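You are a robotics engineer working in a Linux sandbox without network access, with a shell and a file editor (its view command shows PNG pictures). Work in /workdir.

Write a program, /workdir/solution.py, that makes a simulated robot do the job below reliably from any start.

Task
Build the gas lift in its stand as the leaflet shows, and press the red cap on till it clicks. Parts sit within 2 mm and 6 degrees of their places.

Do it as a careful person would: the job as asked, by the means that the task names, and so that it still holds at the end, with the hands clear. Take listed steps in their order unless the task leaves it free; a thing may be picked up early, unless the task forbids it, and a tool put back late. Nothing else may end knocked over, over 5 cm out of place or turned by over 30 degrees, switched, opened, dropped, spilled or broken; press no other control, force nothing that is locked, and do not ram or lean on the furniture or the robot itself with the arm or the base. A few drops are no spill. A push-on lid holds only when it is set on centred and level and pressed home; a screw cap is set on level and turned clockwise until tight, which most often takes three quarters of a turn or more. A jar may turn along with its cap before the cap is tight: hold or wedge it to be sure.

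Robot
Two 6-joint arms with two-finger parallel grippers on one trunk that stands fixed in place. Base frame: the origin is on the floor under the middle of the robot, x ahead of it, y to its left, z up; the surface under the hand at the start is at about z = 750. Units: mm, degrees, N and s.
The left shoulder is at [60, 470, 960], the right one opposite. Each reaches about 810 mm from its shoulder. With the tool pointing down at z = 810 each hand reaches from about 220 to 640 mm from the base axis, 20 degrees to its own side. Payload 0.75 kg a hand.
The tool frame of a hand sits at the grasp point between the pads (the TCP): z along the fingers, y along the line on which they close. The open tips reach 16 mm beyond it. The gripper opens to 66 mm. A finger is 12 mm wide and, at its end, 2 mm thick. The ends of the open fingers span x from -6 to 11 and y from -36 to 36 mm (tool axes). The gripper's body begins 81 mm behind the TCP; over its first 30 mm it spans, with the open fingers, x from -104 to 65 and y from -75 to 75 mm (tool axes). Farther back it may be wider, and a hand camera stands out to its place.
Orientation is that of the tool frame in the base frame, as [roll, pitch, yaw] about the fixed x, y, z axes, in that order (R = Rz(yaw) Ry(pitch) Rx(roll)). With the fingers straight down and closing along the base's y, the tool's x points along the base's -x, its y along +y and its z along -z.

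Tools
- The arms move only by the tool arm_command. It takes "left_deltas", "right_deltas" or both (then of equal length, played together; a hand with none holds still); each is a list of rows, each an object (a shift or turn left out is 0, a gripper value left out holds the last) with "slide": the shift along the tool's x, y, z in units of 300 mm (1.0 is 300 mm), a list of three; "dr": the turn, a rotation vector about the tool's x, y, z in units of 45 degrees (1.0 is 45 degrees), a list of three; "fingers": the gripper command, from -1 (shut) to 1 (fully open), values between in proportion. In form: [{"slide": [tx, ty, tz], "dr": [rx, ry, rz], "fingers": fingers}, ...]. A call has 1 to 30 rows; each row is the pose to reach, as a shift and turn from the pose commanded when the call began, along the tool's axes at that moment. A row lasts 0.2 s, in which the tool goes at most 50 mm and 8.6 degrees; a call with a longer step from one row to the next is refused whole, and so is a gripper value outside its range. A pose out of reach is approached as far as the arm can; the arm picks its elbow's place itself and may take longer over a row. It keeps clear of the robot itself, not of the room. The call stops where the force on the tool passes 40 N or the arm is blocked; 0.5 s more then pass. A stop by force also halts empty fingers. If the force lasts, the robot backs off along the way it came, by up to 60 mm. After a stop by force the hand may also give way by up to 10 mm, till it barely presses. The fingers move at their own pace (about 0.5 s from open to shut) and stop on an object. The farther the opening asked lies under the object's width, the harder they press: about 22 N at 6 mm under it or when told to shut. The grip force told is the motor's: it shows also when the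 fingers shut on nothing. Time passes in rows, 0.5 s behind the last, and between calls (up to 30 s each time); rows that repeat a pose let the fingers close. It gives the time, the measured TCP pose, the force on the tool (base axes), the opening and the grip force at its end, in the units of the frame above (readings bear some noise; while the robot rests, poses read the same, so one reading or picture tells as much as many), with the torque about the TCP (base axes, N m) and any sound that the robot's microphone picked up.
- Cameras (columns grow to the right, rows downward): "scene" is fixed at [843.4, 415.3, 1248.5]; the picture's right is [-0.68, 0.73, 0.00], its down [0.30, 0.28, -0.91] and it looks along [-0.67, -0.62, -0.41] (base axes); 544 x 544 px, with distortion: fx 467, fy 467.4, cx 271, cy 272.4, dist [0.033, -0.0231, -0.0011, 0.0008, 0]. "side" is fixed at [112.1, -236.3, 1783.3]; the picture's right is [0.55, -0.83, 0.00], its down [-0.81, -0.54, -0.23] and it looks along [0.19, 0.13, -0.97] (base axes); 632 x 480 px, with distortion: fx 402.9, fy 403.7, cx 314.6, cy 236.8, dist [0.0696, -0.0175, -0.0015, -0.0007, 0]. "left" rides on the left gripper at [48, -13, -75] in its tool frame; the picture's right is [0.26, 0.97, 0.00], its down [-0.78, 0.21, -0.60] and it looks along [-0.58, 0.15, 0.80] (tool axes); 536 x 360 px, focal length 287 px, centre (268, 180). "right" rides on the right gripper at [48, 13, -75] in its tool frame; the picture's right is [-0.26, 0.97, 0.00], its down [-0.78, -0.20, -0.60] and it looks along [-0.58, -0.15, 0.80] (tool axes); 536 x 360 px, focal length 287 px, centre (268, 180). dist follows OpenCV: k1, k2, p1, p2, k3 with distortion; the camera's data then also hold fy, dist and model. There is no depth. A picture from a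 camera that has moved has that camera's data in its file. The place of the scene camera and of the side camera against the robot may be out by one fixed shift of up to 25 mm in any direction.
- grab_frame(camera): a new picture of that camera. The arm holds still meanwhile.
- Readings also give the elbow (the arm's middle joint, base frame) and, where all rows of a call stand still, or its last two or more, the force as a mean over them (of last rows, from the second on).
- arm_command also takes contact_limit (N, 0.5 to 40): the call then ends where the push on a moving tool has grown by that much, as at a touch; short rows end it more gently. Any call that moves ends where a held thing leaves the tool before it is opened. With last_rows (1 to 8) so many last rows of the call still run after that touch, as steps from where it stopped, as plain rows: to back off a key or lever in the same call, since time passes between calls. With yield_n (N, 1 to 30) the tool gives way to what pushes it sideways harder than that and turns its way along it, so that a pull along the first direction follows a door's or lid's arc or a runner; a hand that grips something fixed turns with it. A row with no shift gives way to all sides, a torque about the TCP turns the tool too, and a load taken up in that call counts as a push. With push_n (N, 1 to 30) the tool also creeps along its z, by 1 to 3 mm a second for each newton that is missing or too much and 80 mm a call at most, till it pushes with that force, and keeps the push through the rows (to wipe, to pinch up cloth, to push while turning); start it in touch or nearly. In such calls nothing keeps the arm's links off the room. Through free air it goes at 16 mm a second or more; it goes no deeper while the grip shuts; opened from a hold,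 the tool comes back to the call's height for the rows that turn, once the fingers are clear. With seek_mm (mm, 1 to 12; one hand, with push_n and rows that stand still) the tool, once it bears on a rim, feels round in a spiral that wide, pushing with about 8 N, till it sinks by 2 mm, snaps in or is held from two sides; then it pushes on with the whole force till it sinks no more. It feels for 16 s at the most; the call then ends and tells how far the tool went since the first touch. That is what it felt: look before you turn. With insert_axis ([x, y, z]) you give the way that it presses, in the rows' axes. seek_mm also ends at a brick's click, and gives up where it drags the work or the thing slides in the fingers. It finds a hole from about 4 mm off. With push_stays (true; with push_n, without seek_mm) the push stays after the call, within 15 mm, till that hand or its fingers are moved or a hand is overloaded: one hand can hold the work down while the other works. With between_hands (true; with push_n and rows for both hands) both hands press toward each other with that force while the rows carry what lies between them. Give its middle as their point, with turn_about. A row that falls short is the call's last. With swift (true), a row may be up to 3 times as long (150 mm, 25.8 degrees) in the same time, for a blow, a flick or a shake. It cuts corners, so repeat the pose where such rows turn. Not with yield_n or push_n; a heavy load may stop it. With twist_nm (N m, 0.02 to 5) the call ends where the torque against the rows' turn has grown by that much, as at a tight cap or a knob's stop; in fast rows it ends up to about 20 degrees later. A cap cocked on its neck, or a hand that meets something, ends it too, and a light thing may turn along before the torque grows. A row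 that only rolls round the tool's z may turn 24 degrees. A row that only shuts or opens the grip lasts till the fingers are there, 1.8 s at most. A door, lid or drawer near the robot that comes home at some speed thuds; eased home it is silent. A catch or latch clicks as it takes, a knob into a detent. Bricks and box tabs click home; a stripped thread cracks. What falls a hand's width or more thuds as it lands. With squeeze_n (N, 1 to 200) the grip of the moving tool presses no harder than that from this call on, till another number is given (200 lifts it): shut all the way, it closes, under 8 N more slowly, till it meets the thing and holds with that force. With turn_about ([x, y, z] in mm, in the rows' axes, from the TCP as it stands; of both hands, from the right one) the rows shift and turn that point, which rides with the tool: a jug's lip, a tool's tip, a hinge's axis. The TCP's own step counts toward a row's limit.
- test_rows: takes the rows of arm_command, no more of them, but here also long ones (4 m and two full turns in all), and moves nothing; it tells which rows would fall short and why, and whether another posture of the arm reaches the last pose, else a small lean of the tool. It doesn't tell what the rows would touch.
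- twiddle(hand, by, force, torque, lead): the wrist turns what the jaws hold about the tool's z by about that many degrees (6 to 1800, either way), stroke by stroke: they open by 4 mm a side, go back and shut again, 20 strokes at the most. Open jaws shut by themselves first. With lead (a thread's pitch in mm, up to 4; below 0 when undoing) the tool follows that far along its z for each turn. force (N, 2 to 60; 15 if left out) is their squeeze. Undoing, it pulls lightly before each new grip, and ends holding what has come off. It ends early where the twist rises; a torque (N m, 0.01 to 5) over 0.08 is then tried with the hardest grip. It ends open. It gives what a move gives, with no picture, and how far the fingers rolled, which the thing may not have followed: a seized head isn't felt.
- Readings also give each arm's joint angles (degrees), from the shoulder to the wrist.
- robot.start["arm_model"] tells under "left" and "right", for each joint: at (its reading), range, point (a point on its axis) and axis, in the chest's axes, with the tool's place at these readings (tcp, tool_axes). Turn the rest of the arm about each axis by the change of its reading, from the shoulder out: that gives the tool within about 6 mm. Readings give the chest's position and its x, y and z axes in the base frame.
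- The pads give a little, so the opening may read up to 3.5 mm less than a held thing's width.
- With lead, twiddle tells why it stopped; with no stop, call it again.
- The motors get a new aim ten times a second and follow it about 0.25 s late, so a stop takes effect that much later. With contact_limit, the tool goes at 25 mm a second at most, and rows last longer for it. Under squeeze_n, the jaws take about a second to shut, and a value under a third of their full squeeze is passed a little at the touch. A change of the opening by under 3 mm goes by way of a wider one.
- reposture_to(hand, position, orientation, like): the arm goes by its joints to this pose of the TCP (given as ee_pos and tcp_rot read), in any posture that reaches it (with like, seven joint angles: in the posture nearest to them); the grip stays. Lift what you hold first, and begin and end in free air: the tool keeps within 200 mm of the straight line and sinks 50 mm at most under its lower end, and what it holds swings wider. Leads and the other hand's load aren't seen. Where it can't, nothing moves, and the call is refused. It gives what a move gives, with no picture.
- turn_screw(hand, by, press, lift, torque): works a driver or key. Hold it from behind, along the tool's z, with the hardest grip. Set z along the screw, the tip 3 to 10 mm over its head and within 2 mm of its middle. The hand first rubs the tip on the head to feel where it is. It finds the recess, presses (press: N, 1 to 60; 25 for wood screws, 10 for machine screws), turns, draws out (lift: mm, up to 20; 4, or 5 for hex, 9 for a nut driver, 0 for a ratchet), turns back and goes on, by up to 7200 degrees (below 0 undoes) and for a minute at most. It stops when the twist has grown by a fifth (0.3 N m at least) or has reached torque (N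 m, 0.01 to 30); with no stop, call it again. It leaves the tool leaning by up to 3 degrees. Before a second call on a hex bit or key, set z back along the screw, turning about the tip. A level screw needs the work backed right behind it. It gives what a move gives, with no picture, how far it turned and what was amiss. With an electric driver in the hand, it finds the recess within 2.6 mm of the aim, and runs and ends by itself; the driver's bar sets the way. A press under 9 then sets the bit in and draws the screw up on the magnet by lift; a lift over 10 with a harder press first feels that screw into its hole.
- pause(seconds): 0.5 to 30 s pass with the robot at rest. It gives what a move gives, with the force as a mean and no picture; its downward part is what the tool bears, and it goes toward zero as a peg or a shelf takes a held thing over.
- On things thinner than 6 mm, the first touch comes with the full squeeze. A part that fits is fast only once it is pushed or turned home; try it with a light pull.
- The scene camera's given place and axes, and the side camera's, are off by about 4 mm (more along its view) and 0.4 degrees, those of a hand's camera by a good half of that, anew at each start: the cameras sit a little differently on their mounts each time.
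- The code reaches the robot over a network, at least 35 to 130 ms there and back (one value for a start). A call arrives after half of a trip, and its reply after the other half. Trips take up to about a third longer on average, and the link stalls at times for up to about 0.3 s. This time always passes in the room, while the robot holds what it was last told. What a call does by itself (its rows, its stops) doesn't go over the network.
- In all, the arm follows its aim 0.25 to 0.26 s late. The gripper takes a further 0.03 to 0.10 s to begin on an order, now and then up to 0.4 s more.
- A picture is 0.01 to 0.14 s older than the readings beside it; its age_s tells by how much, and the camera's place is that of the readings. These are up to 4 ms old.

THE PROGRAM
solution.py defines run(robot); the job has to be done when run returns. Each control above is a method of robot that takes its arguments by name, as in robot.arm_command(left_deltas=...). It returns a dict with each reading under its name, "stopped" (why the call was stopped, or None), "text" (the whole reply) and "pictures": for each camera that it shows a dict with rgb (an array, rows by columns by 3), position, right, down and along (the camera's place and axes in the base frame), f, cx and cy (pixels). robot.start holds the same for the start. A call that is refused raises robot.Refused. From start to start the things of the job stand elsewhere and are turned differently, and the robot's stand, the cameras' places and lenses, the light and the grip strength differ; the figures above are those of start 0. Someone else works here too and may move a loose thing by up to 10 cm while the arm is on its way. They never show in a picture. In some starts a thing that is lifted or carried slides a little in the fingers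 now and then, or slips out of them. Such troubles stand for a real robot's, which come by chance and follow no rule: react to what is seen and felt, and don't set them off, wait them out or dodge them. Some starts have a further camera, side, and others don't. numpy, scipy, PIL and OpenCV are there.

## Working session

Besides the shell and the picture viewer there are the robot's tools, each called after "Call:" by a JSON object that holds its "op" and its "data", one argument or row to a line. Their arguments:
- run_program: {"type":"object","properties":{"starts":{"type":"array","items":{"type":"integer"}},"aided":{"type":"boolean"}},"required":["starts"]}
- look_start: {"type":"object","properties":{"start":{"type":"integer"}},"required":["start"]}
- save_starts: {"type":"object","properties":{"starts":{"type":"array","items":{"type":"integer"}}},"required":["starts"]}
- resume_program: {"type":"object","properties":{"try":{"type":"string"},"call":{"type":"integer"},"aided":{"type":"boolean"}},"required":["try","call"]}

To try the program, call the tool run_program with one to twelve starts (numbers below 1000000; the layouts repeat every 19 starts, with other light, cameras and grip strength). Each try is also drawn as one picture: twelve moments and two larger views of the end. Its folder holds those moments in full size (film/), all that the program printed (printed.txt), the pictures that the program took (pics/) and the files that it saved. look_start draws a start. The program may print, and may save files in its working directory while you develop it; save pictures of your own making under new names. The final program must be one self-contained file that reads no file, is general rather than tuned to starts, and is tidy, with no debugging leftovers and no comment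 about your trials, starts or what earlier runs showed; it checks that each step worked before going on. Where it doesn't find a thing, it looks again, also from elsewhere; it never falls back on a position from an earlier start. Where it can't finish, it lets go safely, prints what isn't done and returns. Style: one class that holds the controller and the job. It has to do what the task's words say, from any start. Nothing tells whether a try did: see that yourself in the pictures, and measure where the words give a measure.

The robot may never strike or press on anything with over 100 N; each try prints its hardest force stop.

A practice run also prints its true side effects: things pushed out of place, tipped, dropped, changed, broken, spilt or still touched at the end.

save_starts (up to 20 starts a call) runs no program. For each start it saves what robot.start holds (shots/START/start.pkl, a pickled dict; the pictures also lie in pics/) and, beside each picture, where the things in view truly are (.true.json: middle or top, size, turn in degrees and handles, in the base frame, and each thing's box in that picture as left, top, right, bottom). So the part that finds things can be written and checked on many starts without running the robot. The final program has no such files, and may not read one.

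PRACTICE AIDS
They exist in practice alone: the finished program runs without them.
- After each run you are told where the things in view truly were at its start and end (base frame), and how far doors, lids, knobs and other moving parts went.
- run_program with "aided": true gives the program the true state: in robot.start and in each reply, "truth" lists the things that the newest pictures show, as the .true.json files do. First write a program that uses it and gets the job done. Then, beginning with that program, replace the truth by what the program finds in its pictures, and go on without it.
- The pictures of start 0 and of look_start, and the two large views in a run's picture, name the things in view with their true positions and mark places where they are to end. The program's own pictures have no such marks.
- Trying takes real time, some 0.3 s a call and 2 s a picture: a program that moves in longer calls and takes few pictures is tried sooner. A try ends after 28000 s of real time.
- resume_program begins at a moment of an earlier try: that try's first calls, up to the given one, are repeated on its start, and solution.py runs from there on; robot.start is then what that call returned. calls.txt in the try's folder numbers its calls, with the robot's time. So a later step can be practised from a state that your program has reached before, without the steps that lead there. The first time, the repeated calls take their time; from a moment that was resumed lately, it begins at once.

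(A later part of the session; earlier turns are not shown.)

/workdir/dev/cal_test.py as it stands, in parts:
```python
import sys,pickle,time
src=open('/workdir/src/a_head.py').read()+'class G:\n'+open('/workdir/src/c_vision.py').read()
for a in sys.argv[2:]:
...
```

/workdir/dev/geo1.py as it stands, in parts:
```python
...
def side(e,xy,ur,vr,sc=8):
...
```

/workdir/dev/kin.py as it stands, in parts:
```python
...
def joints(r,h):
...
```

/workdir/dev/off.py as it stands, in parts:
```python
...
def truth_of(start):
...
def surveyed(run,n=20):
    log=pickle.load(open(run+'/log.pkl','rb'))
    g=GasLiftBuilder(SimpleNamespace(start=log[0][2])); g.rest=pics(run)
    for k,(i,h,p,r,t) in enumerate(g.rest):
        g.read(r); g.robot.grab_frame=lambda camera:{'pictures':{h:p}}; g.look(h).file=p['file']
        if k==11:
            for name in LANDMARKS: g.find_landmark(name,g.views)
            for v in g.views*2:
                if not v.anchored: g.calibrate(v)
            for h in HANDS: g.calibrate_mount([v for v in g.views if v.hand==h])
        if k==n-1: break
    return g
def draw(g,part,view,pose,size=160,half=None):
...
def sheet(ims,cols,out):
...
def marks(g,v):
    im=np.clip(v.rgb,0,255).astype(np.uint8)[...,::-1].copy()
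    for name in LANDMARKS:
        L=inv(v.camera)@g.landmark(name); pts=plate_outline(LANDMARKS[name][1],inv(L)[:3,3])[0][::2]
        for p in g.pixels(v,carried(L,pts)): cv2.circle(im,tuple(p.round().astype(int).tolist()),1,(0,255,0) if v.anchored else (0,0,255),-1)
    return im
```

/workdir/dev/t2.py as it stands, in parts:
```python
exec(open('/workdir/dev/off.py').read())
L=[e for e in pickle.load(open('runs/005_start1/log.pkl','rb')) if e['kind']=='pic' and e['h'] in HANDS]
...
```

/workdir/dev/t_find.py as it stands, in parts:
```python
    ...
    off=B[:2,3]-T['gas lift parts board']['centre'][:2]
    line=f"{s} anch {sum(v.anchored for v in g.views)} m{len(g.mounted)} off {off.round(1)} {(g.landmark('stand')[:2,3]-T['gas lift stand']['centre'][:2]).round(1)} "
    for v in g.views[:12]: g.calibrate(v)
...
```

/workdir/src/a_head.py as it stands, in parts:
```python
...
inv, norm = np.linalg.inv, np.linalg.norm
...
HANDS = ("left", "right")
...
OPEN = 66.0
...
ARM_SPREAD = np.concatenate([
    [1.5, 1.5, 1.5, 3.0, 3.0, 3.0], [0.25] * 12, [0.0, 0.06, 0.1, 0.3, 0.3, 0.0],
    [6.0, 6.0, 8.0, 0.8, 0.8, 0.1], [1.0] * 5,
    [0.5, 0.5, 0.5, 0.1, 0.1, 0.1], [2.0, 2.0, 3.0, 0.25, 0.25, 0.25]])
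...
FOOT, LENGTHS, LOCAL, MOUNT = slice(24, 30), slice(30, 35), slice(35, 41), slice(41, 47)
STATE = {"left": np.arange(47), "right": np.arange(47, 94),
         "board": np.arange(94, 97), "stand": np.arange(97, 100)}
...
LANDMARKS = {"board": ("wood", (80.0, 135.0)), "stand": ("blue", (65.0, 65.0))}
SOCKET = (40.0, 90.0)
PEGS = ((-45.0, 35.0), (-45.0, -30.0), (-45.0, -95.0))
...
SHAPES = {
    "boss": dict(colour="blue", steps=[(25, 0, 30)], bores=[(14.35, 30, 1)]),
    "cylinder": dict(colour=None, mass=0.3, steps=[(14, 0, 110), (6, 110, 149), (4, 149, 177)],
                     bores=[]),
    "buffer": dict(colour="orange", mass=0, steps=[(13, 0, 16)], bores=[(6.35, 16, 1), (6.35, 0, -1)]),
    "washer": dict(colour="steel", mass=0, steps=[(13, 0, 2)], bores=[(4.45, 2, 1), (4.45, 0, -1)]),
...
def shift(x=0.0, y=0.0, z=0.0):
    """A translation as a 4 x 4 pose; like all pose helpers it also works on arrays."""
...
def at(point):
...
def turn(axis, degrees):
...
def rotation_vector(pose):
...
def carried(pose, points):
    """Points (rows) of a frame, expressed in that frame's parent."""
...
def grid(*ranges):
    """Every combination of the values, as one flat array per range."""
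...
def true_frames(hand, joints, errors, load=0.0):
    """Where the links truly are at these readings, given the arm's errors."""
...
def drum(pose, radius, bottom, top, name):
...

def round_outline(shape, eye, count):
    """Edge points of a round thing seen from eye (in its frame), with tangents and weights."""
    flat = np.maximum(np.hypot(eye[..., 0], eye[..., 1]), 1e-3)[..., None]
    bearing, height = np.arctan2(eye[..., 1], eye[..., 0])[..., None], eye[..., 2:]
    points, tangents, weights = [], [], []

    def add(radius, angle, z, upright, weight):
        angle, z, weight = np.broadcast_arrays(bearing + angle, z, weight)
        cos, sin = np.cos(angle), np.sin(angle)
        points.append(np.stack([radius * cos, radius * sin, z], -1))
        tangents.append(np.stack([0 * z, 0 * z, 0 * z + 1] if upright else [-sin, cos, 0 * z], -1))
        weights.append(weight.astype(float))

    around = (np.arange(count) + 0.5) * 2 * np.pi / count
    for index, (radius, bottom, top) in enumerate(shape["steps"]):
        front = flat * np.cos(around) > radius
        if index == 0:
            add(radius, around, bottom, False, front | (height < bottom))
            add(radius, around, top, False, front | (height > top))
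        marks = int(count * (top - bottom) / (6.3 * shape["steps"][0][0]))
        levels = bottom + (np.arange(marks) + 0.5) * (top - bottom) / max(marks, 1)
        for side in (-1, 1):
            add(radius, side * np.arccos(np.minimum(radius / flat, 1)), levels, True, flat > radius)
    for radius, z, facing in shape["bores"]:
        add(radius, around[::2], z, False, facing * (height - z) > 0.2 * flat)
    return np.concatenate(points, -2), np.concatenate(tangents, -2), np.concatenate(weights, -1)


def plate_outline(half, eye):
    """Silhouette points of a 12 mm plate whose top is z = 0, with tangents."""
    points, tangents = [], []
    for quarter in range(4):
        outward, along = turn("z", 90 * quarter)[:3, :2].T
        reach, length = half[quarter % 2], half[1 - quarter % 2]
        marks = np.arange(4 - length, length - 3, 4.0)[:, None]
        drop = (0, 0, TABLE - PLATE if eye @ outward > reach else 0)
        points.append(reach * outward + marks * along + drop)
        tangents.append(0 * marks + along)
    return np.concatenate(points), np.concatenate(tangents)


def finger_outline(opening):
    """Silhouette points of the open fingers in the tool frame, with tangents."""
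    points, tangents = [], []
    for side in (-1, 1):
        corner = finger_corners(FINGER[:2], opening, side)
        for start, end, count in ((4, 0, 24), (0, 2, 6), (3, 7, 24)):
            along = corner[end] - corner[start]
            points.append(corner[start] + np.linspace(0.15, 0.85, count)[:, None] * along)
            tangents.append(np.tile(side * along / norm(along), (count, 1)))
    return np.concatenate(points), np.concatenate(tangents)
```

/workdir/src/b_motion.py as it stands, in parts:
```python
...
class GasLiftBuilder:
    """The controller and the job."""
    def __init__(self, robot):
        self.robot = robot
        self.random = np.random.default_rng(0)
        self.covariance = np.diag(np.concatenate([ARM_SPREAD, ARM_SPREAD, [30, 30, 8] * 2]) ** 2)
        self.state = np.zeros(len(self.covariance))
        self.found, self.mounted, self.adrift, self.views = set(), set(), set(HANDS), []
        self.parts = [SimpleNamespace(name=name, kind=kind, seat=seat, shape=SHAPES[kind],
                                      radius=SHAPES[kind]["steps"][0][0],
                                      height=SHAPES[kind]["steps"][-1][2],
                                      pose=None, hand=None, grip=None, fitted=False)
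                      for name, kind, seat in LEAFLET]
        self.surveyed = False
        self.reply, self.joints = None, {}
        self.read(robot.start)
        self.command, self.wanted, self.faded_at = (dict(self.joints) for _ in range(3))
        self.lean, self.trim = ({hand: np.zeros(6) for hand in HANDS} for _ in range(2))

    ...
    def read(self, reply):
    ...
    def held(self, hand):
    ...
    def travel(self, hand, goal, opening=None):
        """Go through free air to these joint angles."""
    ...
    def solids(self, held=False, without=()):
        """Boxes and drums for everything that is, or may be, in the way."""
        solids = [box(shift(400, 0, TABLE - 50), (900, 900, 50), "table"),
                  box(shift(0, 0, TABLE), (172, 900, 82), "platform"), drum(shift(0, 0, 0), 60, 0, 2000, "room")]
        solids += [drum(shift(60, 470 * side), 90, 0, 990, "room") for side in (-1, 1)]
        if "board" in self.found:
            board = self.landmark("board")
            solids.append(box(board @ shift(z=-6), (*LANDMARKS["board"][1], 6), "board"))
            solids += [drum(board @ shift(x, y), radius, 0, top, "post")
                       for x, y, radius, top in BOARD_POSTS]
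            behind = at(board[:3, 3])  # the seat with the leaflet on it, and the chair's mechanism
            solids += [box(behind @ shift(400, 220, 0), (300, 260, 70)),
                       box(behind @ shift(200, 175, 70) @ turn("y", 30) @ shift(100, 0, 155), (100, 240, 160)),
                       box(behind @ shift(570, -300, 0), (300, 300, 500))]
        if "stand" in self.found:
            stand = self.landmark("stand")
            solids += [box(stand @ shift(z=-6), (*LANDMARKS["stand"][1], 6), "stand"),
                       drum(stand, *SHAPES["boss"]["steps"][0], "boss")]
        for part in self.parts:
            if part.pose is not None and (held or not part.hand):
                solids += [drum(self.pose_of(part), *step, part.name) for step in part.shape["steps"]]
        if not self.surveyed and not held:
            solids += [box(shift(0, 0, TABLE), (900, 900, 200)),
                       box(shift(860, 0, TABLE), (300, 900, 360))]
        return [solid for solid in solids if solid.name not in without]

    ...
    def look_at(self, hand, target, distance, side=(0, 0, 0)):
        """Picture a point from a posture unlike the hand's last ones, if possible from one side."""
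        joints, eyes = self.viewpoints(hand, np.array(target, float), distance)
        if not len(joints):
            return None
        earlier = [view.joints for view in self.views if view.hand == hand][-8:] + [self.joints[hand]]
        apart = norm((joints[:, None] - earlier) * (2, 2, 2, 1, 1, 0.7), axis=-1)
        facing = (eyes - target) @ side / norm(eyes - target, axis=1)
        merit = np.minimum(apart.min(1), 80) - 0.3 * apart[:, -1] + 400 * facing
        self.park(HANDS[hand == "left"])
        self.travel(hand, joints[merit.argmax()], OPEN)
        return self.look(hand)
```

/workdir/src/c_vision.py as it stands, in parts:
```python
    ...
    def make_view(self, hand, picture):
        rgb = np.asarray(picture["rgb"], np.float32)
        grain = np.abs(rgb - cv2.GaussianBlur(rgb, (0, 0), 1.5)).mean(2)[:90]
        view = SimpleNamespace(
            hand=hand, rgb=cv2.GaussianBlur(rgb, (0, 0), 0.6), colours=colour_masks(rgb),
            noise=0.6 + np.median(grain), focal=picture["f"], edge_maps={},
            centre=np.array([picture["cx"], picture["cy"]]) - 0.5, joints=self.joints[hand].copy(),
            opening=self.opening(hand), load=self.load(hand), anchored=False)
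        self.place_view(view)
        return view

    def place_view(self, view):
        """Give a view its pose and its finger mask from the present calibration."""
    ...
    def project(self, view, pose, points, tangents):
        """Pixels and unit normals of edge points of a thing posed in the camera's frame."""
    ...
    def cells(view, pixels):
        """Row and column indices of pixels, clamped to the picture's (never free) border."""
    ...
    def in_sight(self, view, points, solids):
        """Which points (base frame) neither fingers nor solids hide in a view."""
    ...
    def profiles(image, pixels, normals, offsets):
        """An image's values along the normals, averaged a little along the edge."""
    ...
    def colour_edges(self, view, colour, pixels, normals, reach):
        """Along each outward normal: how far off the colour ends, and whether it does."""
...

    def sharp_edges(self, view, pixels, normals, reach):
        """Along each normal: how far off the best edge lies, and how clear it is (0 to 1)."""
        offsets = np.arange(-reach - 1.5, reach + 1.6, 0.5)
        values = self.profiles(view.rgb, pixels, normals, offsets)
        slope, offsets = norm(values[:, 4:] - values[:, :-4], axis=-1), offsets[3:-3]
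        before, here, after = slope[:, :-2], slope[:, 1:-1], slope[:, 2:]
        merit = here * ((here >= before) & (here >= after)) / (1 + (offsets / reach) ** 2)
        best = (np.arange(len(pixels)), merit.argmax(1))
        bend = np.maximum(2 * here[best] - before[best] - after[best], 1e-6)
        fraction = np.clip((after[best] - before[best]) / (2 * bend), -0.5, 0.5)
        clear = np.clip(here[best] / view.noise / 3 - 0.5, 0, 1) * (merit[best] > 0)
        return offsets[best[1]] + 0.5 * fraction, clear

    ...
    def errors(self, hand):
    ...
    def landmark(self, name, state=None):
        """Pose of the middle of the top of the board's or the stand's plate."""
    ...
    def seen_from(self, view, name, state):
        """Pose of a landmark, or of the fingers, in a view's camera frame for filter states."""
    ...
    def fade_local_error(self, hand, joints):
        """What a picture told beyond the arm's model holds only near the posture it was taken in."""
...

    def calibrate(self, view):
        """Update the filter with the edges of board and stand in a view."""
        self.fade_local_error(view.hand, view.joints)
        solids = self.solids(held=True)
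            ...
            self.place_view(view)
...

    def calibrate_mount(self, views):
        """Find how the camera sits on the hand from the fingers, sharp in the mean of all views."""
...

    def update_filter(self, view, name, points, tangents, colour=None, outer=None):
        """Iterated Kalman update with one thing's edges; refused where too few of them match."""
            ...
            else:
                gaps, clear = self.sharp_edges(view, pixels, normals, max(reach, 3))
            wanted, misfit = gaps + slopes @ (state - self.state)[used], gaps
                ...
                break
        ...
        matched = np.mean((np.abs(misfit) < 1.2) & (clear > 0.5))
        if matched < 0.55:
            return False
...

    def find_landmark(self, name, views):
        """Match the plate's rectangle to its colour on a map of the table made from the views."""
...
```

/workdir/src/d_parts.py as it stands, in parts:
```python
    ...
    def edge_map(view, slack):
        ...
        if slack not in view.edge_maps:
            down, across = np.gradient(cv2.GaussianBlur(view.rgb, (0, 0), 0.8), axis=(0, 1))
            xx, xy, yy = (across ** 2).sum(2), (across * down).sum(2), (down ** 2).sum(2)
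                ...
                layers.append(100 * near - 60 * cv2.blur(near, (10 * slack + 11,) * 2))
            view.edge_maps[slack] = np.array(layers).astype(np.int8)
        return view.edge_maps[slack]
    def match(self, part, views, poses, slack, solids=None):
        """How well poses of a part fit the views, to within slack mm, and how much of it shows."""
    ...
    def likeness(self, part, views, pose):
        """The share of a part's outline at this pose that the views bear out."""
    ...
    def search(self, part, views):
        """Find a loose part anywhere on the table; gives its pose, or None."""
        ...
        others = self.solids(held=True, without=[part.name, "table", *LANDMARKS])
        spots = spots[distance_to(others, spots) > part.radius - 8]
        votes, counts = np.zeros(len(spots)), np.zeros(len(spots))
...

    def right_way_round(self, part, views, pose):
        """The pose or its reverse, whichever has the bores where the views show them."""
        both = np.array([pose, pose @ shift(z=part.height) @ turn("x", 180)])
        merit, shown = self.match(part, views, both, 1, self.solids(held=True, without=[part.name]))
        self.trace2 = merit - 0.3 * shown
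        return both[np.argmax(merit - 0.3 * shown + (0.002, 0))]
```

View /workdir/my/a.png

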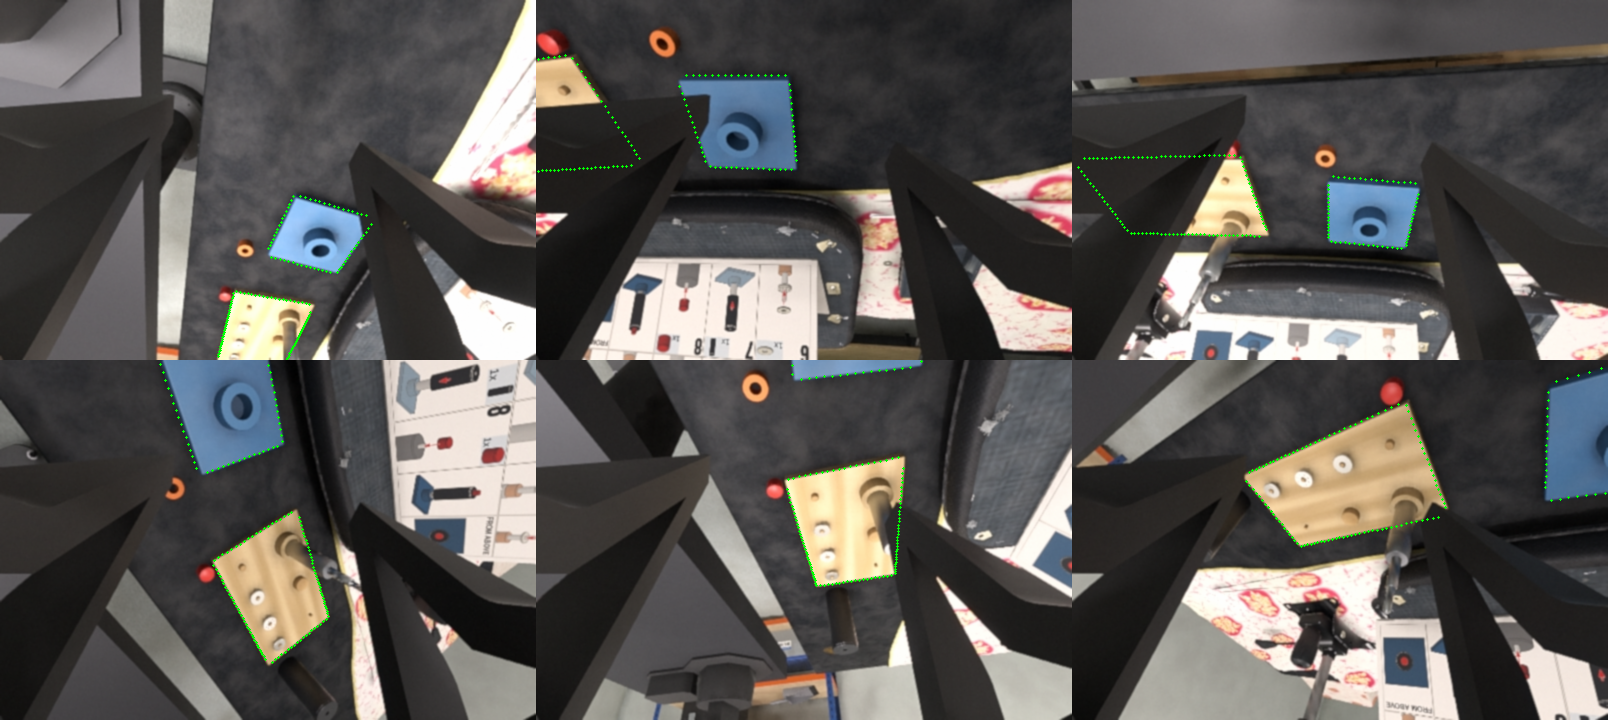

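```bash
cd /workdir; python - <<'EOF'
p='/workdir/src/a_head.py'; s=open(p).read()
a=s.index("def plate_outline"); b=s.index("def finger_outline")
s=s[:a]+'''def plate_outline(half):
    """Points round the top face of a plate, with tangents."""
    points, tangents = [], []
    for quarter in range(4):
        outward, along = turn("z", 90 * quarter)[:3, :2].T
        reach, length = half[quarter % 2], half[1 - quarter % 2]
        marks = np.arange(4 - length, length - 3, 4.0)[:, None]
        points.append(reach * outward + marks * along)
        tangents.append(0 * marks + along)
    return np.concatenate(points), np.concatenate(tangents)


'''+s[b:]
open(p,'w').write(s)
p='/workdir/src/c_vision.py'; s=open(p).read()
s=s.replace("plate_outline(half, eye)","plate_outline(half)")
s=s.replace('''    def sharp_edges(self, view, pixels, normals, reach):
        """Along each normal: how far off the best edge lies, and how clear it is (0 to 1)."""''','''    def sharp_edges(self, view, pixels, normals, reach, innermost=False):
        """Along each normal: how far off the best or innermost edge lies, and how clear it is."""''')
s=s.replace('''        merit = here * ((here >= before) & (here >= after)) / (1 + (offsets / reach) ** 2)
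        best = (np.arange(len(pixels)), merit.argmax(1))
''','''        peaks = here * ((here >= before) & (here >= after))
        first = (peaks > 0.3 * peaks.max(1, keepdims=True)).argmax(1)
        strongest = (peaks / (1 + (offsets / reach) ** 2)).argmax(1)
        best = (np.arange(len(pixels)), np.where(innermost, first, strongest))
''').replace("clear = np.clip(here[best] / view.noise / 3 - 0.5, 0, 1) * (merit[best] > 0)","clear = np.clip(peaks[best] / view.noise / 3 - 0.5, 0, 1)")
s=s.replace("self.sharp_edges(view, pixels, normals, max(reach, 3))","self.sharp_edges(view, pixels, normals, reach + 2, outer)").replace("colour=None, outer=None","colour=None, outer=False")
s=s.replace("        if matched < 0.55:","        self.matched = matched\n        if matched < 0.55:")
open(p,'w').write(s)
p='/workdir/dev/off.py'; s=open(p).read()
s=s.replace("plate_outline(LANDMARKS[name][1],inv(L)[:3,3])","plate_outline(LANDMARKS[name][1])")
s=s.replace('''            for h in HANDS: g.calibrate_mount([v for v in g.views if v.hand==h])
''','').replace('''        if k==11:
''','''        if k==11:
            for h in HANDS: g.calibrate_mount([v for v in g.views if v.hand==h])
''')
open(p,'w').write(s)
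EOF
cat > dev/t_cal.py <<'EOF'
exec(open('/workdir/dev/off.py').read())
old=GasLiftBuilder.update_filter; R=[]
def uf(s,view,name,points,*a):
    s.matched=-1; T=true_frames(view.hand,view.joints,s.errors(view.hand))[3]; r=old(s,view,name,points,*a); U=true_frames(view.hand,view.joints,s.errors(view.hand))[3]
    R.append((len(s.views),name,len(points),s.matched,(U-T)[:3,3],rotation_vector(U@inv(T)))); return r
GasLiftBuilder.update_filter=uf
for run in sys.argv[1:]:
    R.clear(); s=int(run.split('start')[1]); T=truth_of(s); g=surveyed(run,29)
    print(s,*[(g.landmark(n)[:2,3]-T[t]['centre'][:2]).round(1) for n,t in(('board','gas lift parts board'),('stand','gas lift stand'))],'inn',np.sqrt(np.mean([r[4]**2 for r in R if r[0]>=20 and r[3]>.55],0)),
      'fing',[round(r[3],2) for r in R if r[1]=='fingers'],'low',[(r[0],r[1][0],r[2],round(r[3],2)) for r in R if r[3]<0.8 and r[1]!='fingers'])
EOF
export OMP_NUM_THREADS=1 OPENBLAS_NUM_THREADS=1; python dev/t_cal.py runs/010_start*
```

```text
0 [-1.5 -3.3] [ 2.  -2.8] inn [0.33 0.46 0.27] fing [0.88, 0.94] low [(12, 's', 105, -1), (12, 's', 113, -1), (12, 's', 157, 0.8), (12, 's', 149, 0.77), (24, 's', 32, 0.09), (27, 's', 68, 0.18), (28, 's', 55, 0.13)]
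1 [6.1 4.9] [ 9.4 -4.2] inn [0.58 0.65 0.53] fing [0.94, 0.95] low [(12, 'b', 25, 0.76), (12, 'b', 79, 0.58), (12, 'b', 210, 0.77), (12, 'b', 192, 0.58), (12, 'b', 158, 0.75), (12, 'b', 168, 0.74), (12, 's', 159, 0.48), (12, 's', 47, 0.4), (12, 's', 177, 0.49), (12, 's', 177, 0.53), (13, 's', 172, 0.38), (15, 'b', 18, 0.78), (15, 's', 173, 0.25), (16, 'b', 210, 0.51), (18, 'b', 194, 0.49), (21, 'b', 196, 0.67), (21, 's', 145, 0.57), (22, 'b', 76, 0.55), (23, 's', 33, 0.79), (24, 's', 99, 0.76), (24, 'b', 35, 0.69), (25, 's', 67, 0.73), (27, 's', 157, 0.36)]
11 [2.4 1.7] [-2.7  2.6] inn [0.46 0.69 0.85] fing [0.94, 0.88] low [(12, 'b', 42, 0.76), (12, 'b', 177, 0.68), (12, 's', 33, 0.73), (12, 's', 160, 0.79), (12, 's', 168, 0.76), (24, 's', 45, 0.67), (27, 's', 103, 0.52)]
17 [2.6 1. ] [-1.8  1.3] inn [0.58 0.38 0.45] fing [0.94, 0.93] low [(12, 'b', 12, -1)]
2 [-3.8 -7.8] [ 1.4 -5.6] inn [0.53 0.47 0.34] fing [0.92, 0.94] low [(12, 'b', 68, -1), (12, 'b', 62, -1), (12, 's', 175, 0.79), (12, 'b', 210, 0.79), (12, 's', 12, 0.5), (17, 'b', 70, 0.76), (20, 'b', 79, 0.76), (21, 'b', 134, 0.75), (22, 'b', 166, 0.8), (22, 's', 170, 0.78), (26, 'b', 27, 0.67), (27, 'b', 67, 0.61), (28, 'b', 95, 0.75)]
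3 [-3.3 -2.6] [-2.8 -1.5] inn [0.44 0.51 1.  ] fing [0.94, 0.94] low [(12, 's', 111, -1), (12, 'b', 71, 0.66), (12, 's', 94, 0.79), (14, 's', 106, 0.73), (22, 's', 59, 0.58), (23, 'b', 186, 0.78), (24, 'b', 46, 0.13), (25, 's', 31, 0.77), (25, 'b', 43, 0.65), (27, 's', 119, 0.79), (27, 'b', 54, 0.67), (28, 'b', 23, 0.61)]
4 [5.5 2.5] [4.3 2.5] inn [0.42 0.53 0.42] fing [0.89, 0.93] low [(12, 's', 73, -1), (12, 'b', 41, -1), (12, 's', 163, 0.75), (12, 's', 177, 0.77), (12, 's', 21, 0.14), (13, 'b', 43, 0.65), (19, 'b', 210, 0.62), (21, 'b', 131, 0.76), (21, 's', 141, 0.66), (22, 'b', 70, 0.64), (22, 's', 134, 0.49)]
9 [-3.   0.3] [-1.2  0.2] inn [0.33 0.32 0.47] fing [0.91, 0.95] low [(12, 's', 45, -1), (12, 's', 151, 0.77), (20, 'b', 104, 0.73), (21, 'b', 141, 0.65), (21, 's', 128, 0.66), (22, 'b', 144, 0.79), (24, 's', 21, 0.67), (26, 's', 164, 0.45)]
```

```bash
cd /workdir; cat > dev/t2.py <<'EOF'
exec(open('/workdir/dev/off.py').read())
ims=[]
for run,ks in (('1',(7,8,9,20)),('2',(16,20,21,26)),('4',(18,20,21,22)),('9',(19,20,21,25))):
    g=surveyed('runs/010_start'+run,29)
    for k in ks:
        v=g.views[k]; name='board'
        L=inv(v.camera)@g.landmark(name); pts,tan=plate_outline(LANDMARKS[name][1]); px,n=g.project(v,L,pts,tan); ok=v.free[g.cells(v,px)]
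        pr=g.profiles(v.rgb,px,n,np.arange(-10,15,0.25))*ok[:,None,None]; gaps,clear=g.sharp_edges(v,px,n,4,True)
        im=np.clip(pr,0,255).astype(np.uint8)[...,::-1].copy(); im[::4,40]=(0,0,255)
        for i in np.flatnonzero(ok): im[i,int(40+gaps[i]*4)]=(0,255,0)
        ims.append(cv2.resize(im,None,fx=1.8,fy=1.8,interpolation=cv2.INTER_NEAREST))
sheet(ims,8,'my/a.png')
EOF
python dev/t2.py
```

```text
(no output)
```

View /workdir/my/a.png

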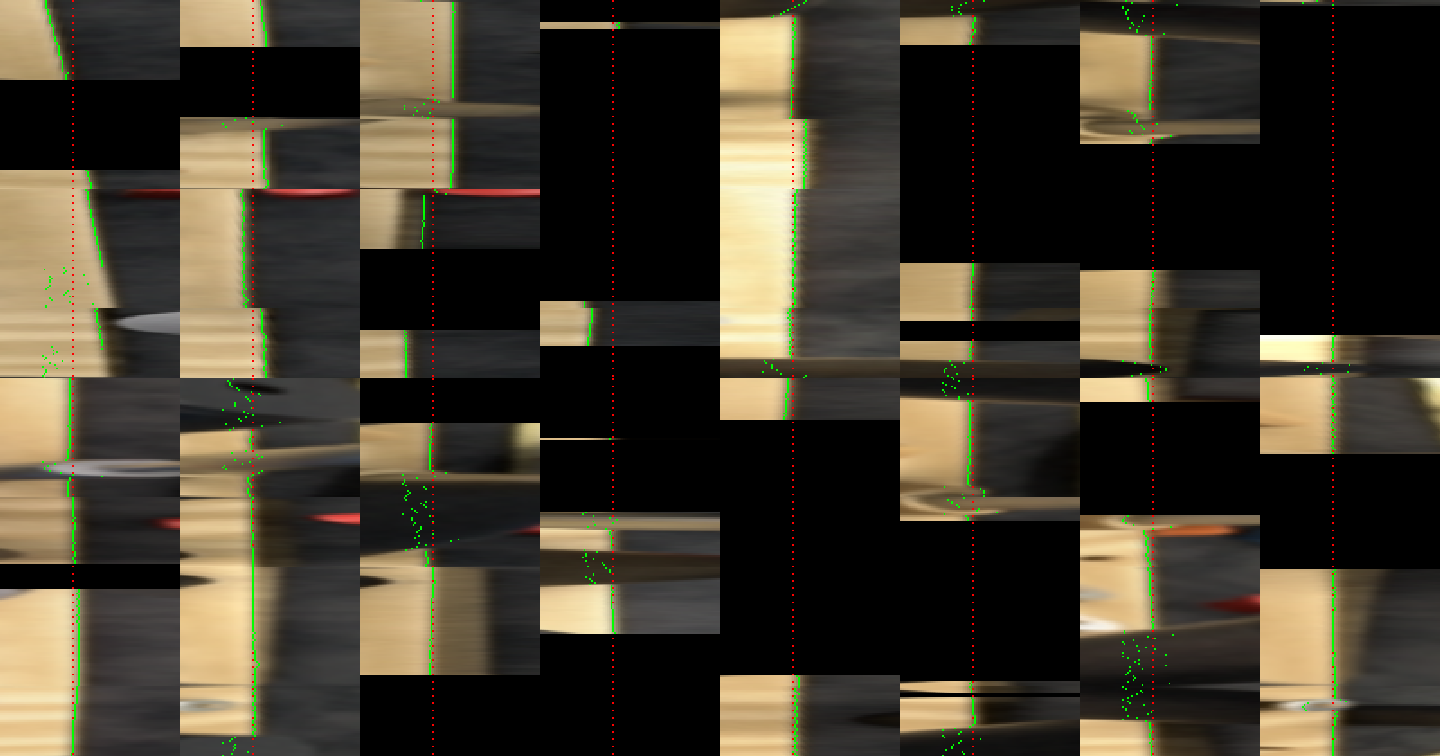

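```bash
cd /workdir; python - <<'EOF'
p='/workdir/src/c_vision.py'; s=open(p).read()
a=s.index("    def calibrate(self, view):"); b=s.index("    def find_landmark")
s=s[:a]+'''    def sightings(self, views, names):
        """The edges of the landmarks that each view should show."""
        found, solids = [], self.solids(held=True)
        for view, name in itertools.product(views, names):
            colour, half = LANDMARKS[name]
            points, tangents, sides = plate_outline(half, name == "stand")
            seen = self.in_sight(view, carried(self.landmark(name), points), solids)
            if seen.sum() >= 12:
                found.append(SimpleNamespace(view=view, name=name, colour=colour, points=points[seen],
                                             tangents=tangents[seen], sides=sides[seen]))
        return found

    def calibrate(self, view):
        """Update the filter by the landmarks in a view, and note those that have moved."""
        self.fade_local_error(view.hand, view.joints)
        self.place_view(view)
        for sight in sorted(self.sightings([view], self.found), key=lambda sight: -len(sight.points)):
            if self.update_filter([sight], 9, strict=True):
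                view.anchors.add(sight.name)
            elif len(sight.points) > 25:
                self.doubted.add(sight.name)
        self.place_view(view)

    def calibrate_mount(self, views):
        """Find how the camera sits on the hand from the fingers, sharp in the mean of all views."""
        mean = SimpleNamespace(**vars(views[0]))
        mean.rgb = np.mean([view.rgb for view in views], 0)
        points, tangents = finger_outline(mean.opening)
        if self.update_filter([SimpleNamespace(view=mean, name="fingers", colour=None, points=points,
                                               tangents=tangents, sides=np.zeros(len(points)))], 18):
            self.mounted.add(mean.hand)

    def measure(self, sight, state, reach):
        """Find a sighting's edges near where a state puts them, and how they move with the state."""
        view = sight.view
        sight.used = np.concatenate([STATE[view.hand], STATE.get(sight.name, [])]).astype(int)
        probes = np.vstack([np.zeros(len(state)), 0.01 * np.eye(len(state))[sight.used]])
        poses = self.seen_from(view, sight.name, state + probes)
        pixels, normals = self.project(view, poses[0], sight.points, sight.tangents)
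        moved = self.pixels(view, carried(poses[1:], sight.points)) - pixels
        sight.slopes = 100 * (moved * normals).sum(-1).T
        if sight.colour and reach > 9:
            sight.misfit, sight.clear = self.colour_edges(view, sight.colour, pixels, normals, reach)
        else:
            sight.misfit, sight.clear = self.sharp_edges(view, pixels, normals, reach + 2, sight.sides > 0)
        sight.wanted = sight.misfit + sight.slopes @ (state - self.state)[sight.used]

    def update_filter(self, sightings, reach, strict=False):
        """Iterated Kalman update, from coarse to fine; refused where too few edges match."""
        state, size = self.state, len(self.state)
        while reach >= 2:
            for sight in sightings:
                self.measure(sight, state, reach)
            for width in (0.5 * reach, 0.25 * reach, 0.12 * reach):
                information, pull = np.zeros((size, size)), np.zeros(size)
                for sight in sightings:
                    weights = np.diag(sight.clear / max(1, 0.3 * reach) ** 2
                                      / (1 + (sight.misfit / max(width, 0.7)) ** 2) ** 2)
                    # Glare makes a plate look larger, and each of several views has its own error.
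                    loose = np.column_stack([0.3 * (sight.sides > 0), (len(sightings) > 1)
                                             * sight.slopes[:, LOCAL] * ARM_SPREAD[LOCAL]])
                    weights -= weights @ loose @ inv(np.eye(7) + loose.T @ weights @ loose) @ loose.T @ weights
                    information[np.ix_(sight.used, sight.used)] += sight.slopes.T @ weights @ sight.slopes
                    pull[sight.used] += sight.slopes.T @ weights @ sight.wanted
                covariance = self.covariance @ inv(np.eye(size) + information @ self.covariance)
                state = self.state + covariance @ pull
                for sight in sightings:
                    sight.misfit = sight.wanted - sight.slopes @ (state - self.state)[sight.used]
            reach = int(reach * 0.7)
        matched = np.concatenate([(np.abs(sight.misfit) < 1.3) & (sight.clear > 0.5) for sight in sightings])
        sides = [matched[sightings[0].sides == side] for side in range(1, 5)] if strict else []
        self.matched = matched.mean()
        if matched.mean() < 0.55 or any(side.sum() < 0.2 * len(side) - 1.5 for side in sides):
            return False
        self.state, self.covariance = state, (covariance + covariance.T) / 2
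        return True

'''+s[b:]
s=s.replace("anchored=False","anchors=set()")
open(p,'w').write(s)
p='/workdir/src/a_head.py'; s=open(p).read()
a=s.index("def plate_outline"); b=s.index("def finger_outline")
s=s[:a]+'''def plate_outline(half, with_boss):
    """Points round a plate's top face, their tangents and their side (1 to 4; 0 on the boss)."""
    rows = []
    for quarter in range(4):
        outward, along = turn("z", 90 * quarter)[:3, :2].T
        reach, length = half[quarter % 2], half[1 - quarter % 2]
        rows += [(*(reach * outward + mark * along), *along, quarter + 1)
                 for mark in np.arange(4 - length, length - 3, 4.0)]
    for radius, angle in zip(*grid((BOSS_RADIUS, BOSS_BORE) * with_boss, np.arange(0, 360, 12))):
        outward, along = turn("z", angle)[:3, :2].T
        rows.append((*(radius * outward + (0, 0, BOSS_HEIGHT)), *along, 0))
    rows = np.array(rows)
    return rows[:, :3], rows[:, 3:6], rows[:, 6]


'''+s[b:]
s=s.replace('''    "boss": dict(colour="blue", steps=[(25, 0, 30)], bores=[(14.35, 30, 1)]),\n''','').replace("SOCKET = (40.0, 90.0)","BOSS_RADIUS, BOSS_BORE, BOSS_HEIGHT = 25.0, 14.35, 30.0\nSOCKET = (40.0, 90.0)")
open(p,'w').write(s)
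p='/workdir/src/b_motion.py'; s=open(p).read()
s=s.replace('drum(stand, *SHAPES["boss"]["steps"][0], "boss")','drum(stand, BOSS_RADIUS, 0, BOSS_HEIGHT, "boss")')
s=s.replace("        self.found, self.mounted, self.adrift, self.views = set(), set(), set(HANDS), []","        self.found, self.doubted, self.mounted, self.adrift = set(), set(), set(), set(HANDS)\n        self.views = []")
s=s.replace("self.travel(hand, joints[merit.argmax()], OPEN)","self.travel(hand, joints[merit.argmax()], None if self.held(hand) else OPEN)")
open(p,'w').write(s)
p='/workdir/src/d_parts.py'; s=open(p).read()
a=s.index("            down, across = np.gradient"); b=s.index("            view.edge_maps[slack] = np")
s=s[:a]+'''            if not view.edge_maps:
                view.edge_maps[0] = directed_edges(view.rgb)
            disc = cv2.getStructuringElement(cv2.MORPH_ELLIPSE, (2 * slack + 1,) * 2)
            layers = [cv2.GaussianBlur(cv2.dilate(layer, disc), (0, 0), 0.5 * slack)
                      for layer in view.edge_maps[0]]
            layers = [layer - 0.6 * cv2.blur(layer, (10 * slack + 11,) * 2) for layer in layers]
'''+s[b:]
a=s.index("    def right_way_round")
s=s[:a]+'''    def right_way_round(self, part, views, pose):
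        """The pose or its reverse: the open end is the one that looks hollow, else the lower one."""
        both = np.array([pose, pose @ shift(z=part.height) @ turn("x", 180)])
        if part.kind == "cylinder":
            return pose
        hollow = 0.03 * both[:, 2, 2]
        if part.kind in ("tube", "cap"):
            ring = turn("z", np.arange(0, 360, 20))[:, :3, 0] * part.radius
            solids = self.solids(held=True, without=[part.name])
            for view, end in itertools.product(views, range(2)):
                eye = (inv(both[end]) @ view.camera)[:3, 3]
                rings = [carried(both[end], share * ring) for share in (0.28, 0.8)]
                if eye[2] < -0.2 * norm(eye) and self.in_sight(view, rings[0], solids).all():
                    inner, outer = (np.percentile(view.rgb[self.cells(view, self.pixels(
                        view, carried(inv(view.camera), points)))].sum(1), 30) + 9 for points in rings)
                    hollow[end] += (np.clip(np.log(outer / inner), 0, 0.3) - 0.12) * -eye[2] / norm(eye)
        self.trace2 = hollow
        return both[hollow.argmax()]

'''
s=s.replace("> part.radius - 8]","> part.radius - 12]")
open(p,'w').write(s)
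p='/workdir/src/a_head.py'; s=open(p).read()
s=s.replace('''def round_outline(''','''def directed_edges(rgb):
    """For eight directions, thin edges marked 0 to 100 by how far they stand out of the grain."""
    x, y = np.meshgrid(np.arange(-7.0, 8), np.arange(-7.0, 8))
    slopes, ridges = [], []
    for cos, sin in turn("z", np.arange(8) * 22.5)[:, :2, 0]:
        across, along = cos * x + sin * y, cos * y - sin * x
        kernel = across * np.exp(-across ** 2 / 1.8 - along ** 2 / 16)
        slope = norm(cv2.filter2D(rgb, -1, kernel / np.abs(kernel).sum()), axis=2)
        beside = [cv2.warpAffine(slope, np.array([[1, 0, way * cos], [0, 1, way * sin]]), slope.shape[::-1])
                  for way in (-1, 1)]
        slopes.append(slope)
        ridges.append(slope >= np.maximum(*beside))
    slopes = np.array(slopes)
    grain = np.exp(cv2.blur(np.log(slopes.mean(0) + 0.1), (81, 81)))
    grain = np.minimum(grain, 1.3 * np.median(slopes[:, :120:3, ::3].mean(0)) + 0.1)
    clear = np.clip((slopes / grain - 2) / 2.5, 0, 1) * ridges * (slopes > 0.7 * slopes.max(0))
    return (100 * clear).astype(np.uint8)


def round_outline(''')
open(p,'w').write(s)
p='/workdir/dev/off.py'; s=open(p).read()
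s=s.replace('''            for v in g.views*2:
                if not v.anchored: g.calibrate(v)
''','''            for reach in (60,12):
                for v in g.views: g.place_view(v)
                g.update_filter(g.sightings(g.views,LANDMARKS),reach)
''').replace("v.anchored","v.anchors")
open(p,'w').write(s)
EOF
cat > dev/t_cal.py <<'EOF'
exec(open('/workdir/dev/off.py').read())
old=GasLiftBuilder.update_filter; R=[]
def uf(s,S,*a,**k):
    view=S[0].view; s.matched=-1; T=true_frames(view.hand,view.joints,s.errors(view.hand))[3]; r=old(s,S,*a,**k); U=true_frames(view.hand,view.joints,s.errors(view.hand))[3]
    R.append((len(s.views),S[0].name if len(S)==1 else 'all',len(S[0].points),s.matched,(U-T)[:3,3],r)); return r
GasLiftBuilder.update_filter=uf
for run in sys.argv[1:]:
    R.clear(); s=int(run.split('start')[1]); T=truth_of(s); g=surveyed(run,29)
    print(s,*[(g.landmark(n)[:2,3]-T[t]['centre'][:2]).round(1) for n,t in(('board','gas lift parts board'),('stand','gas lift stand'))],'inn',np.sqrt(np.mean([r[4]**2 for r in R if r[0]>=20 and r[5]],0)),
      [round(r[3],2) for r in R if r[1] in('fingers','all')],'refused',[(r[0],r[1][0],r[2],round(r[3],2)) for r in R if not r[5]])
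EOF
export OMP_NUM_THREADS=1 OPENBLAS_NUM_THREADS=1; python dev/t_cal.py runs/010_start*
```

```text
0 [-0.8 -1.8] [ 1.4 -1.3] inn [0.3  0.22 0.25] [0.88, 0.94, 0.92, 0.92] refused [(24, 's', 32, 0.06), (27, 's', 66, 0.17), (28, 's', 55, 0.09)]
1 [ 6.4 -3.9] [ 8.5 -2.9] inn [0.61 0.61 0.82] [0.95, 0.95, 0.88, 0.94] refused [(23, 's', 33, 0.3), (24, 'b', 31, 0.68)]
11 [2.1 2.3] [-2.6  3.2] inn [0.19 0.29 0.4 ] [0.94, 0.9, 0.89, 0.94] refused [(24, 's', 45, 0.36), (27, 's', 102, 0.55)]
17 [2.5 1.3] [-1.8  1.6] inn [0.37 0.2  0.3 ] [0.96, 0.93, 0.92, 0.95] refused [(24, 's', 12, 0.17)]
2 [-4.4 -6.3] [-0.2 -4.2] inn [0.48 0.36 0.36] [0.92, 0.94, 0.88, 0.88] refused []
3 [-2.9 -2.7] [-1.8 -1.2] inn [0.38 0.45 1.01] [0.94, 0.94, 0.93, 0.93] refused [(22, 's', 61, 0.51), (24, 's', 14, 0.0), (25, 's', 31, 0.16), (27, 'b', 56, 0.64), (28, 's', 41, 0.76)]
4 [5.5 2.2] [4.9 1.9] inn [0.41 0.53 0.61] [0.89, 0.94, 0.85, 0.9] refused [(22, 'b', 71, 0.44)]
9 [-2.   1.7] [-0.9  1.6] inn [0.49 0.4  0.52] [0.91, 0.96, 0.91, 0.93] refused [(22, 'b', 145, 0.79)]
```

```bash
cd /workdir; python - <<'EOF'
p='/workdir/dev/off.py'; s=open(p).read()
s=s.replace('''            for reach in (60,12):
''','''            prior=g.covariance
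            for reach in (60,12):
                g.covariance=prior
''').replace("                g.update_filter(g.sightings(g.views,LANDMARKS),reach)\n","                g.update_filter(g.sightings(g.views,LANDMARKS),reach); g.parts[0].pose=g.landmark('board')@shift(*SOCKET)\n")
open(p,'w').write(s)
EOF
sed -i 's/sum(v.anchored for/sum(bool(v.anchors) for/' dev/t_find.py
export OMP_NUM_THREADS=1 OPENBLAS_NUM_THREADS=1; python dev/t_find.py a runs/010_start{0,3,4,9} > /tmp/a.txt 2>&1 & python dev/t_find.py b runs/010_start{17,1,2,11} > /tmp/b.txt 2>&1; wait; cat /tmp/a.txt /tmp/b.txt
```

```text
0 anch 17 m2 off [-0.9 -1.9] [ 1.4 -1.4]  [0.53, 0.71, 0.63, 0.63]
    tube [-1.7  0.2  0.2] tilt 90 90 head 0 [(0.17, 180), (0.37, 90)] 0.32 11.0s
    tube [  -2.4 -122.2   -0.4] tilt 90 90 head -176 [(0.06, 0), (0.29, 90)] 0.1 1.7s
    buffer [-0.4  0.1 -0.1] tilt 0 0 head  [(0.71, 0), (0.33, 90), (0.66, 1)] 0.06 3.4s
    buffer [-0.2  0.   0.1] tilt 0 0 head  [(0.75, 0), (0.18, 90), (0.7, 0)] 0.06 1.0s
    cap [ 1.6 -0.7 -0.7] tilt 90 90 head 180 [(0.49, 0), (0.53, 90), (0.46, 7)] 0.03 5.4s
    cap [ 1.3 -0.8  0.3] tilt 90 90 head 180 [(0.46, 0), (0.71, 90), (0.67, 90)] 0.08 1.1s
3 anch 17 m2 off [-2.9 -2.7] [-1.9 -1. ]  [0.53, 0.6, 0.55, 0.55]
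    tube [0.6 0.5 0.6] tilt 90 90 head 180 [(0.13, 0), (0.58, 90)] 0.75 15.6s
    tube [0.1 0.2 1. ] tilt 90 90 head 180 [(0.37, 0), (0.51, 90)] 0.14 2.4s
    buffer [ 1.1 -0.6 -1.3] tilt 32 32 head 104 [(0.46, 0), (0.35, 90), (0.65, 32)] 0.05 6.3s
    buffer [-0.1 -0.3  0.2] tilt 32 32 head 102 [(0.23, 0), (0.3, 90), (0.69, 32)] 0.05 1.4s
    cap [ 0.8  0.1 -0.7] tilt 0 0 head  [(0.72, 0), (0.42, 90), (0.67, 0)] 1.78 6.2s
    cap [-0.7 -0.3 -0.4] tilt 0 0 head  [(0.66, 0), (0.34, 90), (0.61, 1)] 0.32 1.3s
4 anch 14 m2 off [5.8 2.1] [5.2 1.9]  [0.5, 0.51, 0.59, 0.63]
    tube [109.9 158.1 -49.5] tilt 90 0 head  [(0.08, 0), (0.29, 90)] 0.37 16.0s
    tube [-0.4 -0.2 -1.2] tilt 0 0 head  [(0.61, 0), (0.19, 90)] 0.21 3.0s
    buffer [ 1.6 -1.1  1.1] tilt 0 0 head  [(0.67, 0), (0.34, 90), (0.58, 4)] 0.06 4.2s
    buffer [ 1.9 -1.   0.6] tilt 0 0 head  [(0.68, 0), (0.18, 90), (0.63, 0)] 0.06 1.9s
    cap [-1.4 -1.2 -0.3] tilt 90 90 head -1 [(0.46, 0), (0.61, 90), (0.55, 90)] 0.31 7.0s
9 anch 16 m2 off [-2.   1.6] [-1.   1.4]  [0.53, 0.59, 0.56, 0.49]
    tube [ 0.9 -0.8  0.6] tilt 0 0 head  [(0.6, 0), (0.29, 90)] 0.45 17.8s
    tube [ 0.1 -0.9  1.3] tilt 0 0 head  [(0.63, 0), (0.36, 90)] 0.16 3.0s
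    buffer [ 0.9 -0.9 -1.1] tilt 34 35 head -98 [(0.39, 0), (0.3, 90), (0.61, 34)] 0.05 4.9s
    buffer [ 0.9 -0.3  0. ] tilt 35 35 head -100 [(0.25, 0), (0.28, 90), (0.69, 35)] 0.05 1.1s
    cap [ 0.2 -1.5  0.1] tilt 0 0 head  [(0.69, 0), (0.42, 90), (0.64, 3)] 0.99 4.6s
    cap [ 0.3 -0.4  0.3] tilt 0 0 head  [(0.79, 0), (0.37, 90), (0.73, 0)] 0.23 0.9s
17 anch 16 m2 off [2.5 1.4] [-2.2  1.7]  [0.55, 0.66, 0.62, 0.62]
    tube [ 4.1 -0.6  0.2] tilt 90 90 head 1 [(0.14, 0), (0.57, 90)] 0.43 14.9s
    tube [ 3.6 -0.8  0.2] tilt 90 90 head 0 [(0.19, 0), (0.57, 90)] 0.13 2.1s
    buffer [-0.5 -2.4  0.3] tilt 0 0 head  [(0.54, 0), (0.27, 90), (0.5, 2)] 0.06 4.7s
    buffer [ 0.  -2.1  0.3] tilt 0 0 head  [(0.68, 0), (0.22, 90), (0.63, 0)] 0.06 1.2s
    cap [-1.2 -2.3 -0.8] tilt 25 87 head -108 [(0.41, 0), (0.48, 90), (0.51, 25)] 1.44 6.0s
    cap [-2.2 -1.4  0.2] tilt 90 87 head 180 [(0.35, 0), (0.76, 90), (0.69, 88)] 0.13 1.3s
1 anch 17 m2 off [ 6.8 -4. ] [ 8.7 -2.8]  [0.57, 0.61, 0.58, 0.58]
    tube [-0.4  0.6  0.8] tilt 0 0 head  [(0.57, 0), (0.37, 90)] 0.63 14.9s
    tube [-1.  -0.2  0.9] tilt 0 0 head  [(0.69, 0), (0.3, 90)] 0.2 1.9s
    buffer [ 1.1  0.3 -1. ] tilt 0 0 head  [(0.57, 0), (0.24, 90), (0.52, 1)] 0.06 4.7s
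    buffer [ 0.3 -0.9 -0.8] tilt 0 0 head  [(0.35, 0), (0.06, 90), (0.29, 1)] 0.06 1.2s
    cap [0.5 0.2 0. ] tilt 0 0 head  [(0.68, 0), (0.35, 90), (0.62, 2)] 1.44 5.7s
    cap [0.3 0.6 0.2] tilt 0 0 head  [(0.74, 0), (0.4, 90), (0.7, 0)] 0.31 1.3s
2 anch 17 m2 off [-4.3 -6.4] [ 0.1 -4.2]  [0.56, 0.58, 0.54, 0.59]
    tube [-0.6  0.5  0.4] tilt 0 0 head  [(0.53, 0), (0.25, 90)] 0.68 13.5s
    tube [-0.6  0.5  0.4] tilt 0 0 head  [(0.72, 0), (0.24, 90)] 0.21 2.6s
    buffer [0.  0.5 0.3] tilt 0 0 head  [(0.64, 0), (0.31, 90), (0.6, 2)] 0.06 5.5s
    buffer [-0.2  0.4  0.4] tilt 0 0 head  [(0.74, 0), (0.28, 90), (0.68, 1)] 0.06 1.2s
    cap [-2.9 -0.5  0.9] tilt 0 0 head  [(0.73, 0), (0.43, 90), (0.69, 1)] 1.0 5.1s
    cap [-3.  -0.6  0.7] tilt 0 0 head  [(0.7, 0), (0.33, 90), (0.65, 0)] 0.33 1.9s
11 anch 17 m2 off [1.9 2.3] [-2.8  3.3]  [0.59, 0.63, 0.63, 0.63]
    tube [ 1.9  1.9 -0.1] tilt 90 90 head 0 [(0.12, 0), (0.57, 90)] 0.91 13.9s
    tube [ 2.5  1.5 -0.3] tilt 90 90 head 1 [(0.42, 0), (0.55, 90)] 0.07 2.0s
    buffer [-1.1 -0.7  0.3] tilt 0 0 head  [(0.65, 0), (0.27, 90), (0.6, 1)] 0.06 5.9s
    buffer [-1.2 -0.4  0.6] tilt 0 0 head  [(0.61, 0), (0.18, 90), (0.56, 0)] 0.06 1.3s
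    cap [-2.3 -1.3 -0.6] tilt 0 0 head  [(0.71, 0), (0.41, 90), (0.65, 2)] 1.6 5.9s
    cap [-2.4 -0.8  0.6] tilt 0 0 head  [(0.76, 0), (0.43, 90), (0.7, 0)] 0.31 1.3s
```

```bash
cd /workdir; cat > dev/t2.py <<'EOF'
exec(open('/workdir/dev/off.py').read())
ims=[]
for run,k,c,ks in (('4',5,(422+5.8,-81+2,762),None),('1',1,(326,113,750),(23,24,25,17,19,0,1,2,3))):
    g=surveyed('runs/010_start'+run,29); p=g.parts[k]; pose=at(c)
    for v in g.views[:12]: g.calibrate(v)
    V=g.views[:20]; print(g.likeness(p,V,pose),g.match(p,V,pose[None],6),g.match(p,V,pose[None],3))
    if k==5:
        q=g.search(p,V); print(g.match(p,V,q[None],6),g.match(p,V,q[None],3))
    vs=[g.views[i] for i in ks] if ks else sorted(V,key=lambda v:-g.match(p,[v],pose[None],1)[1][0])[:9]
    ims+=[draw(g,p,v,pose) for v in vs]
    for v in vs: v.rgb=np.repeat(v.colours[p.shape['colour']][...,None],3,2).astype(np.float32)*200
    ims+=[draw(g,p,v,pose) for v in vs]
sheet(ims,9,'my/a.png')
EOF
python dev/t2.py
```

```text
0.5219437765859072 (array([4.91]), array([8.33])) (array([4.98]), array([8.33]))
(array([3.24]), array([8.86])) (array([2.87]), array([8.86]))
0.4905413588470388 (array([5.1]), array([8.48])) (array([4.75]), array([8.48]))
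```

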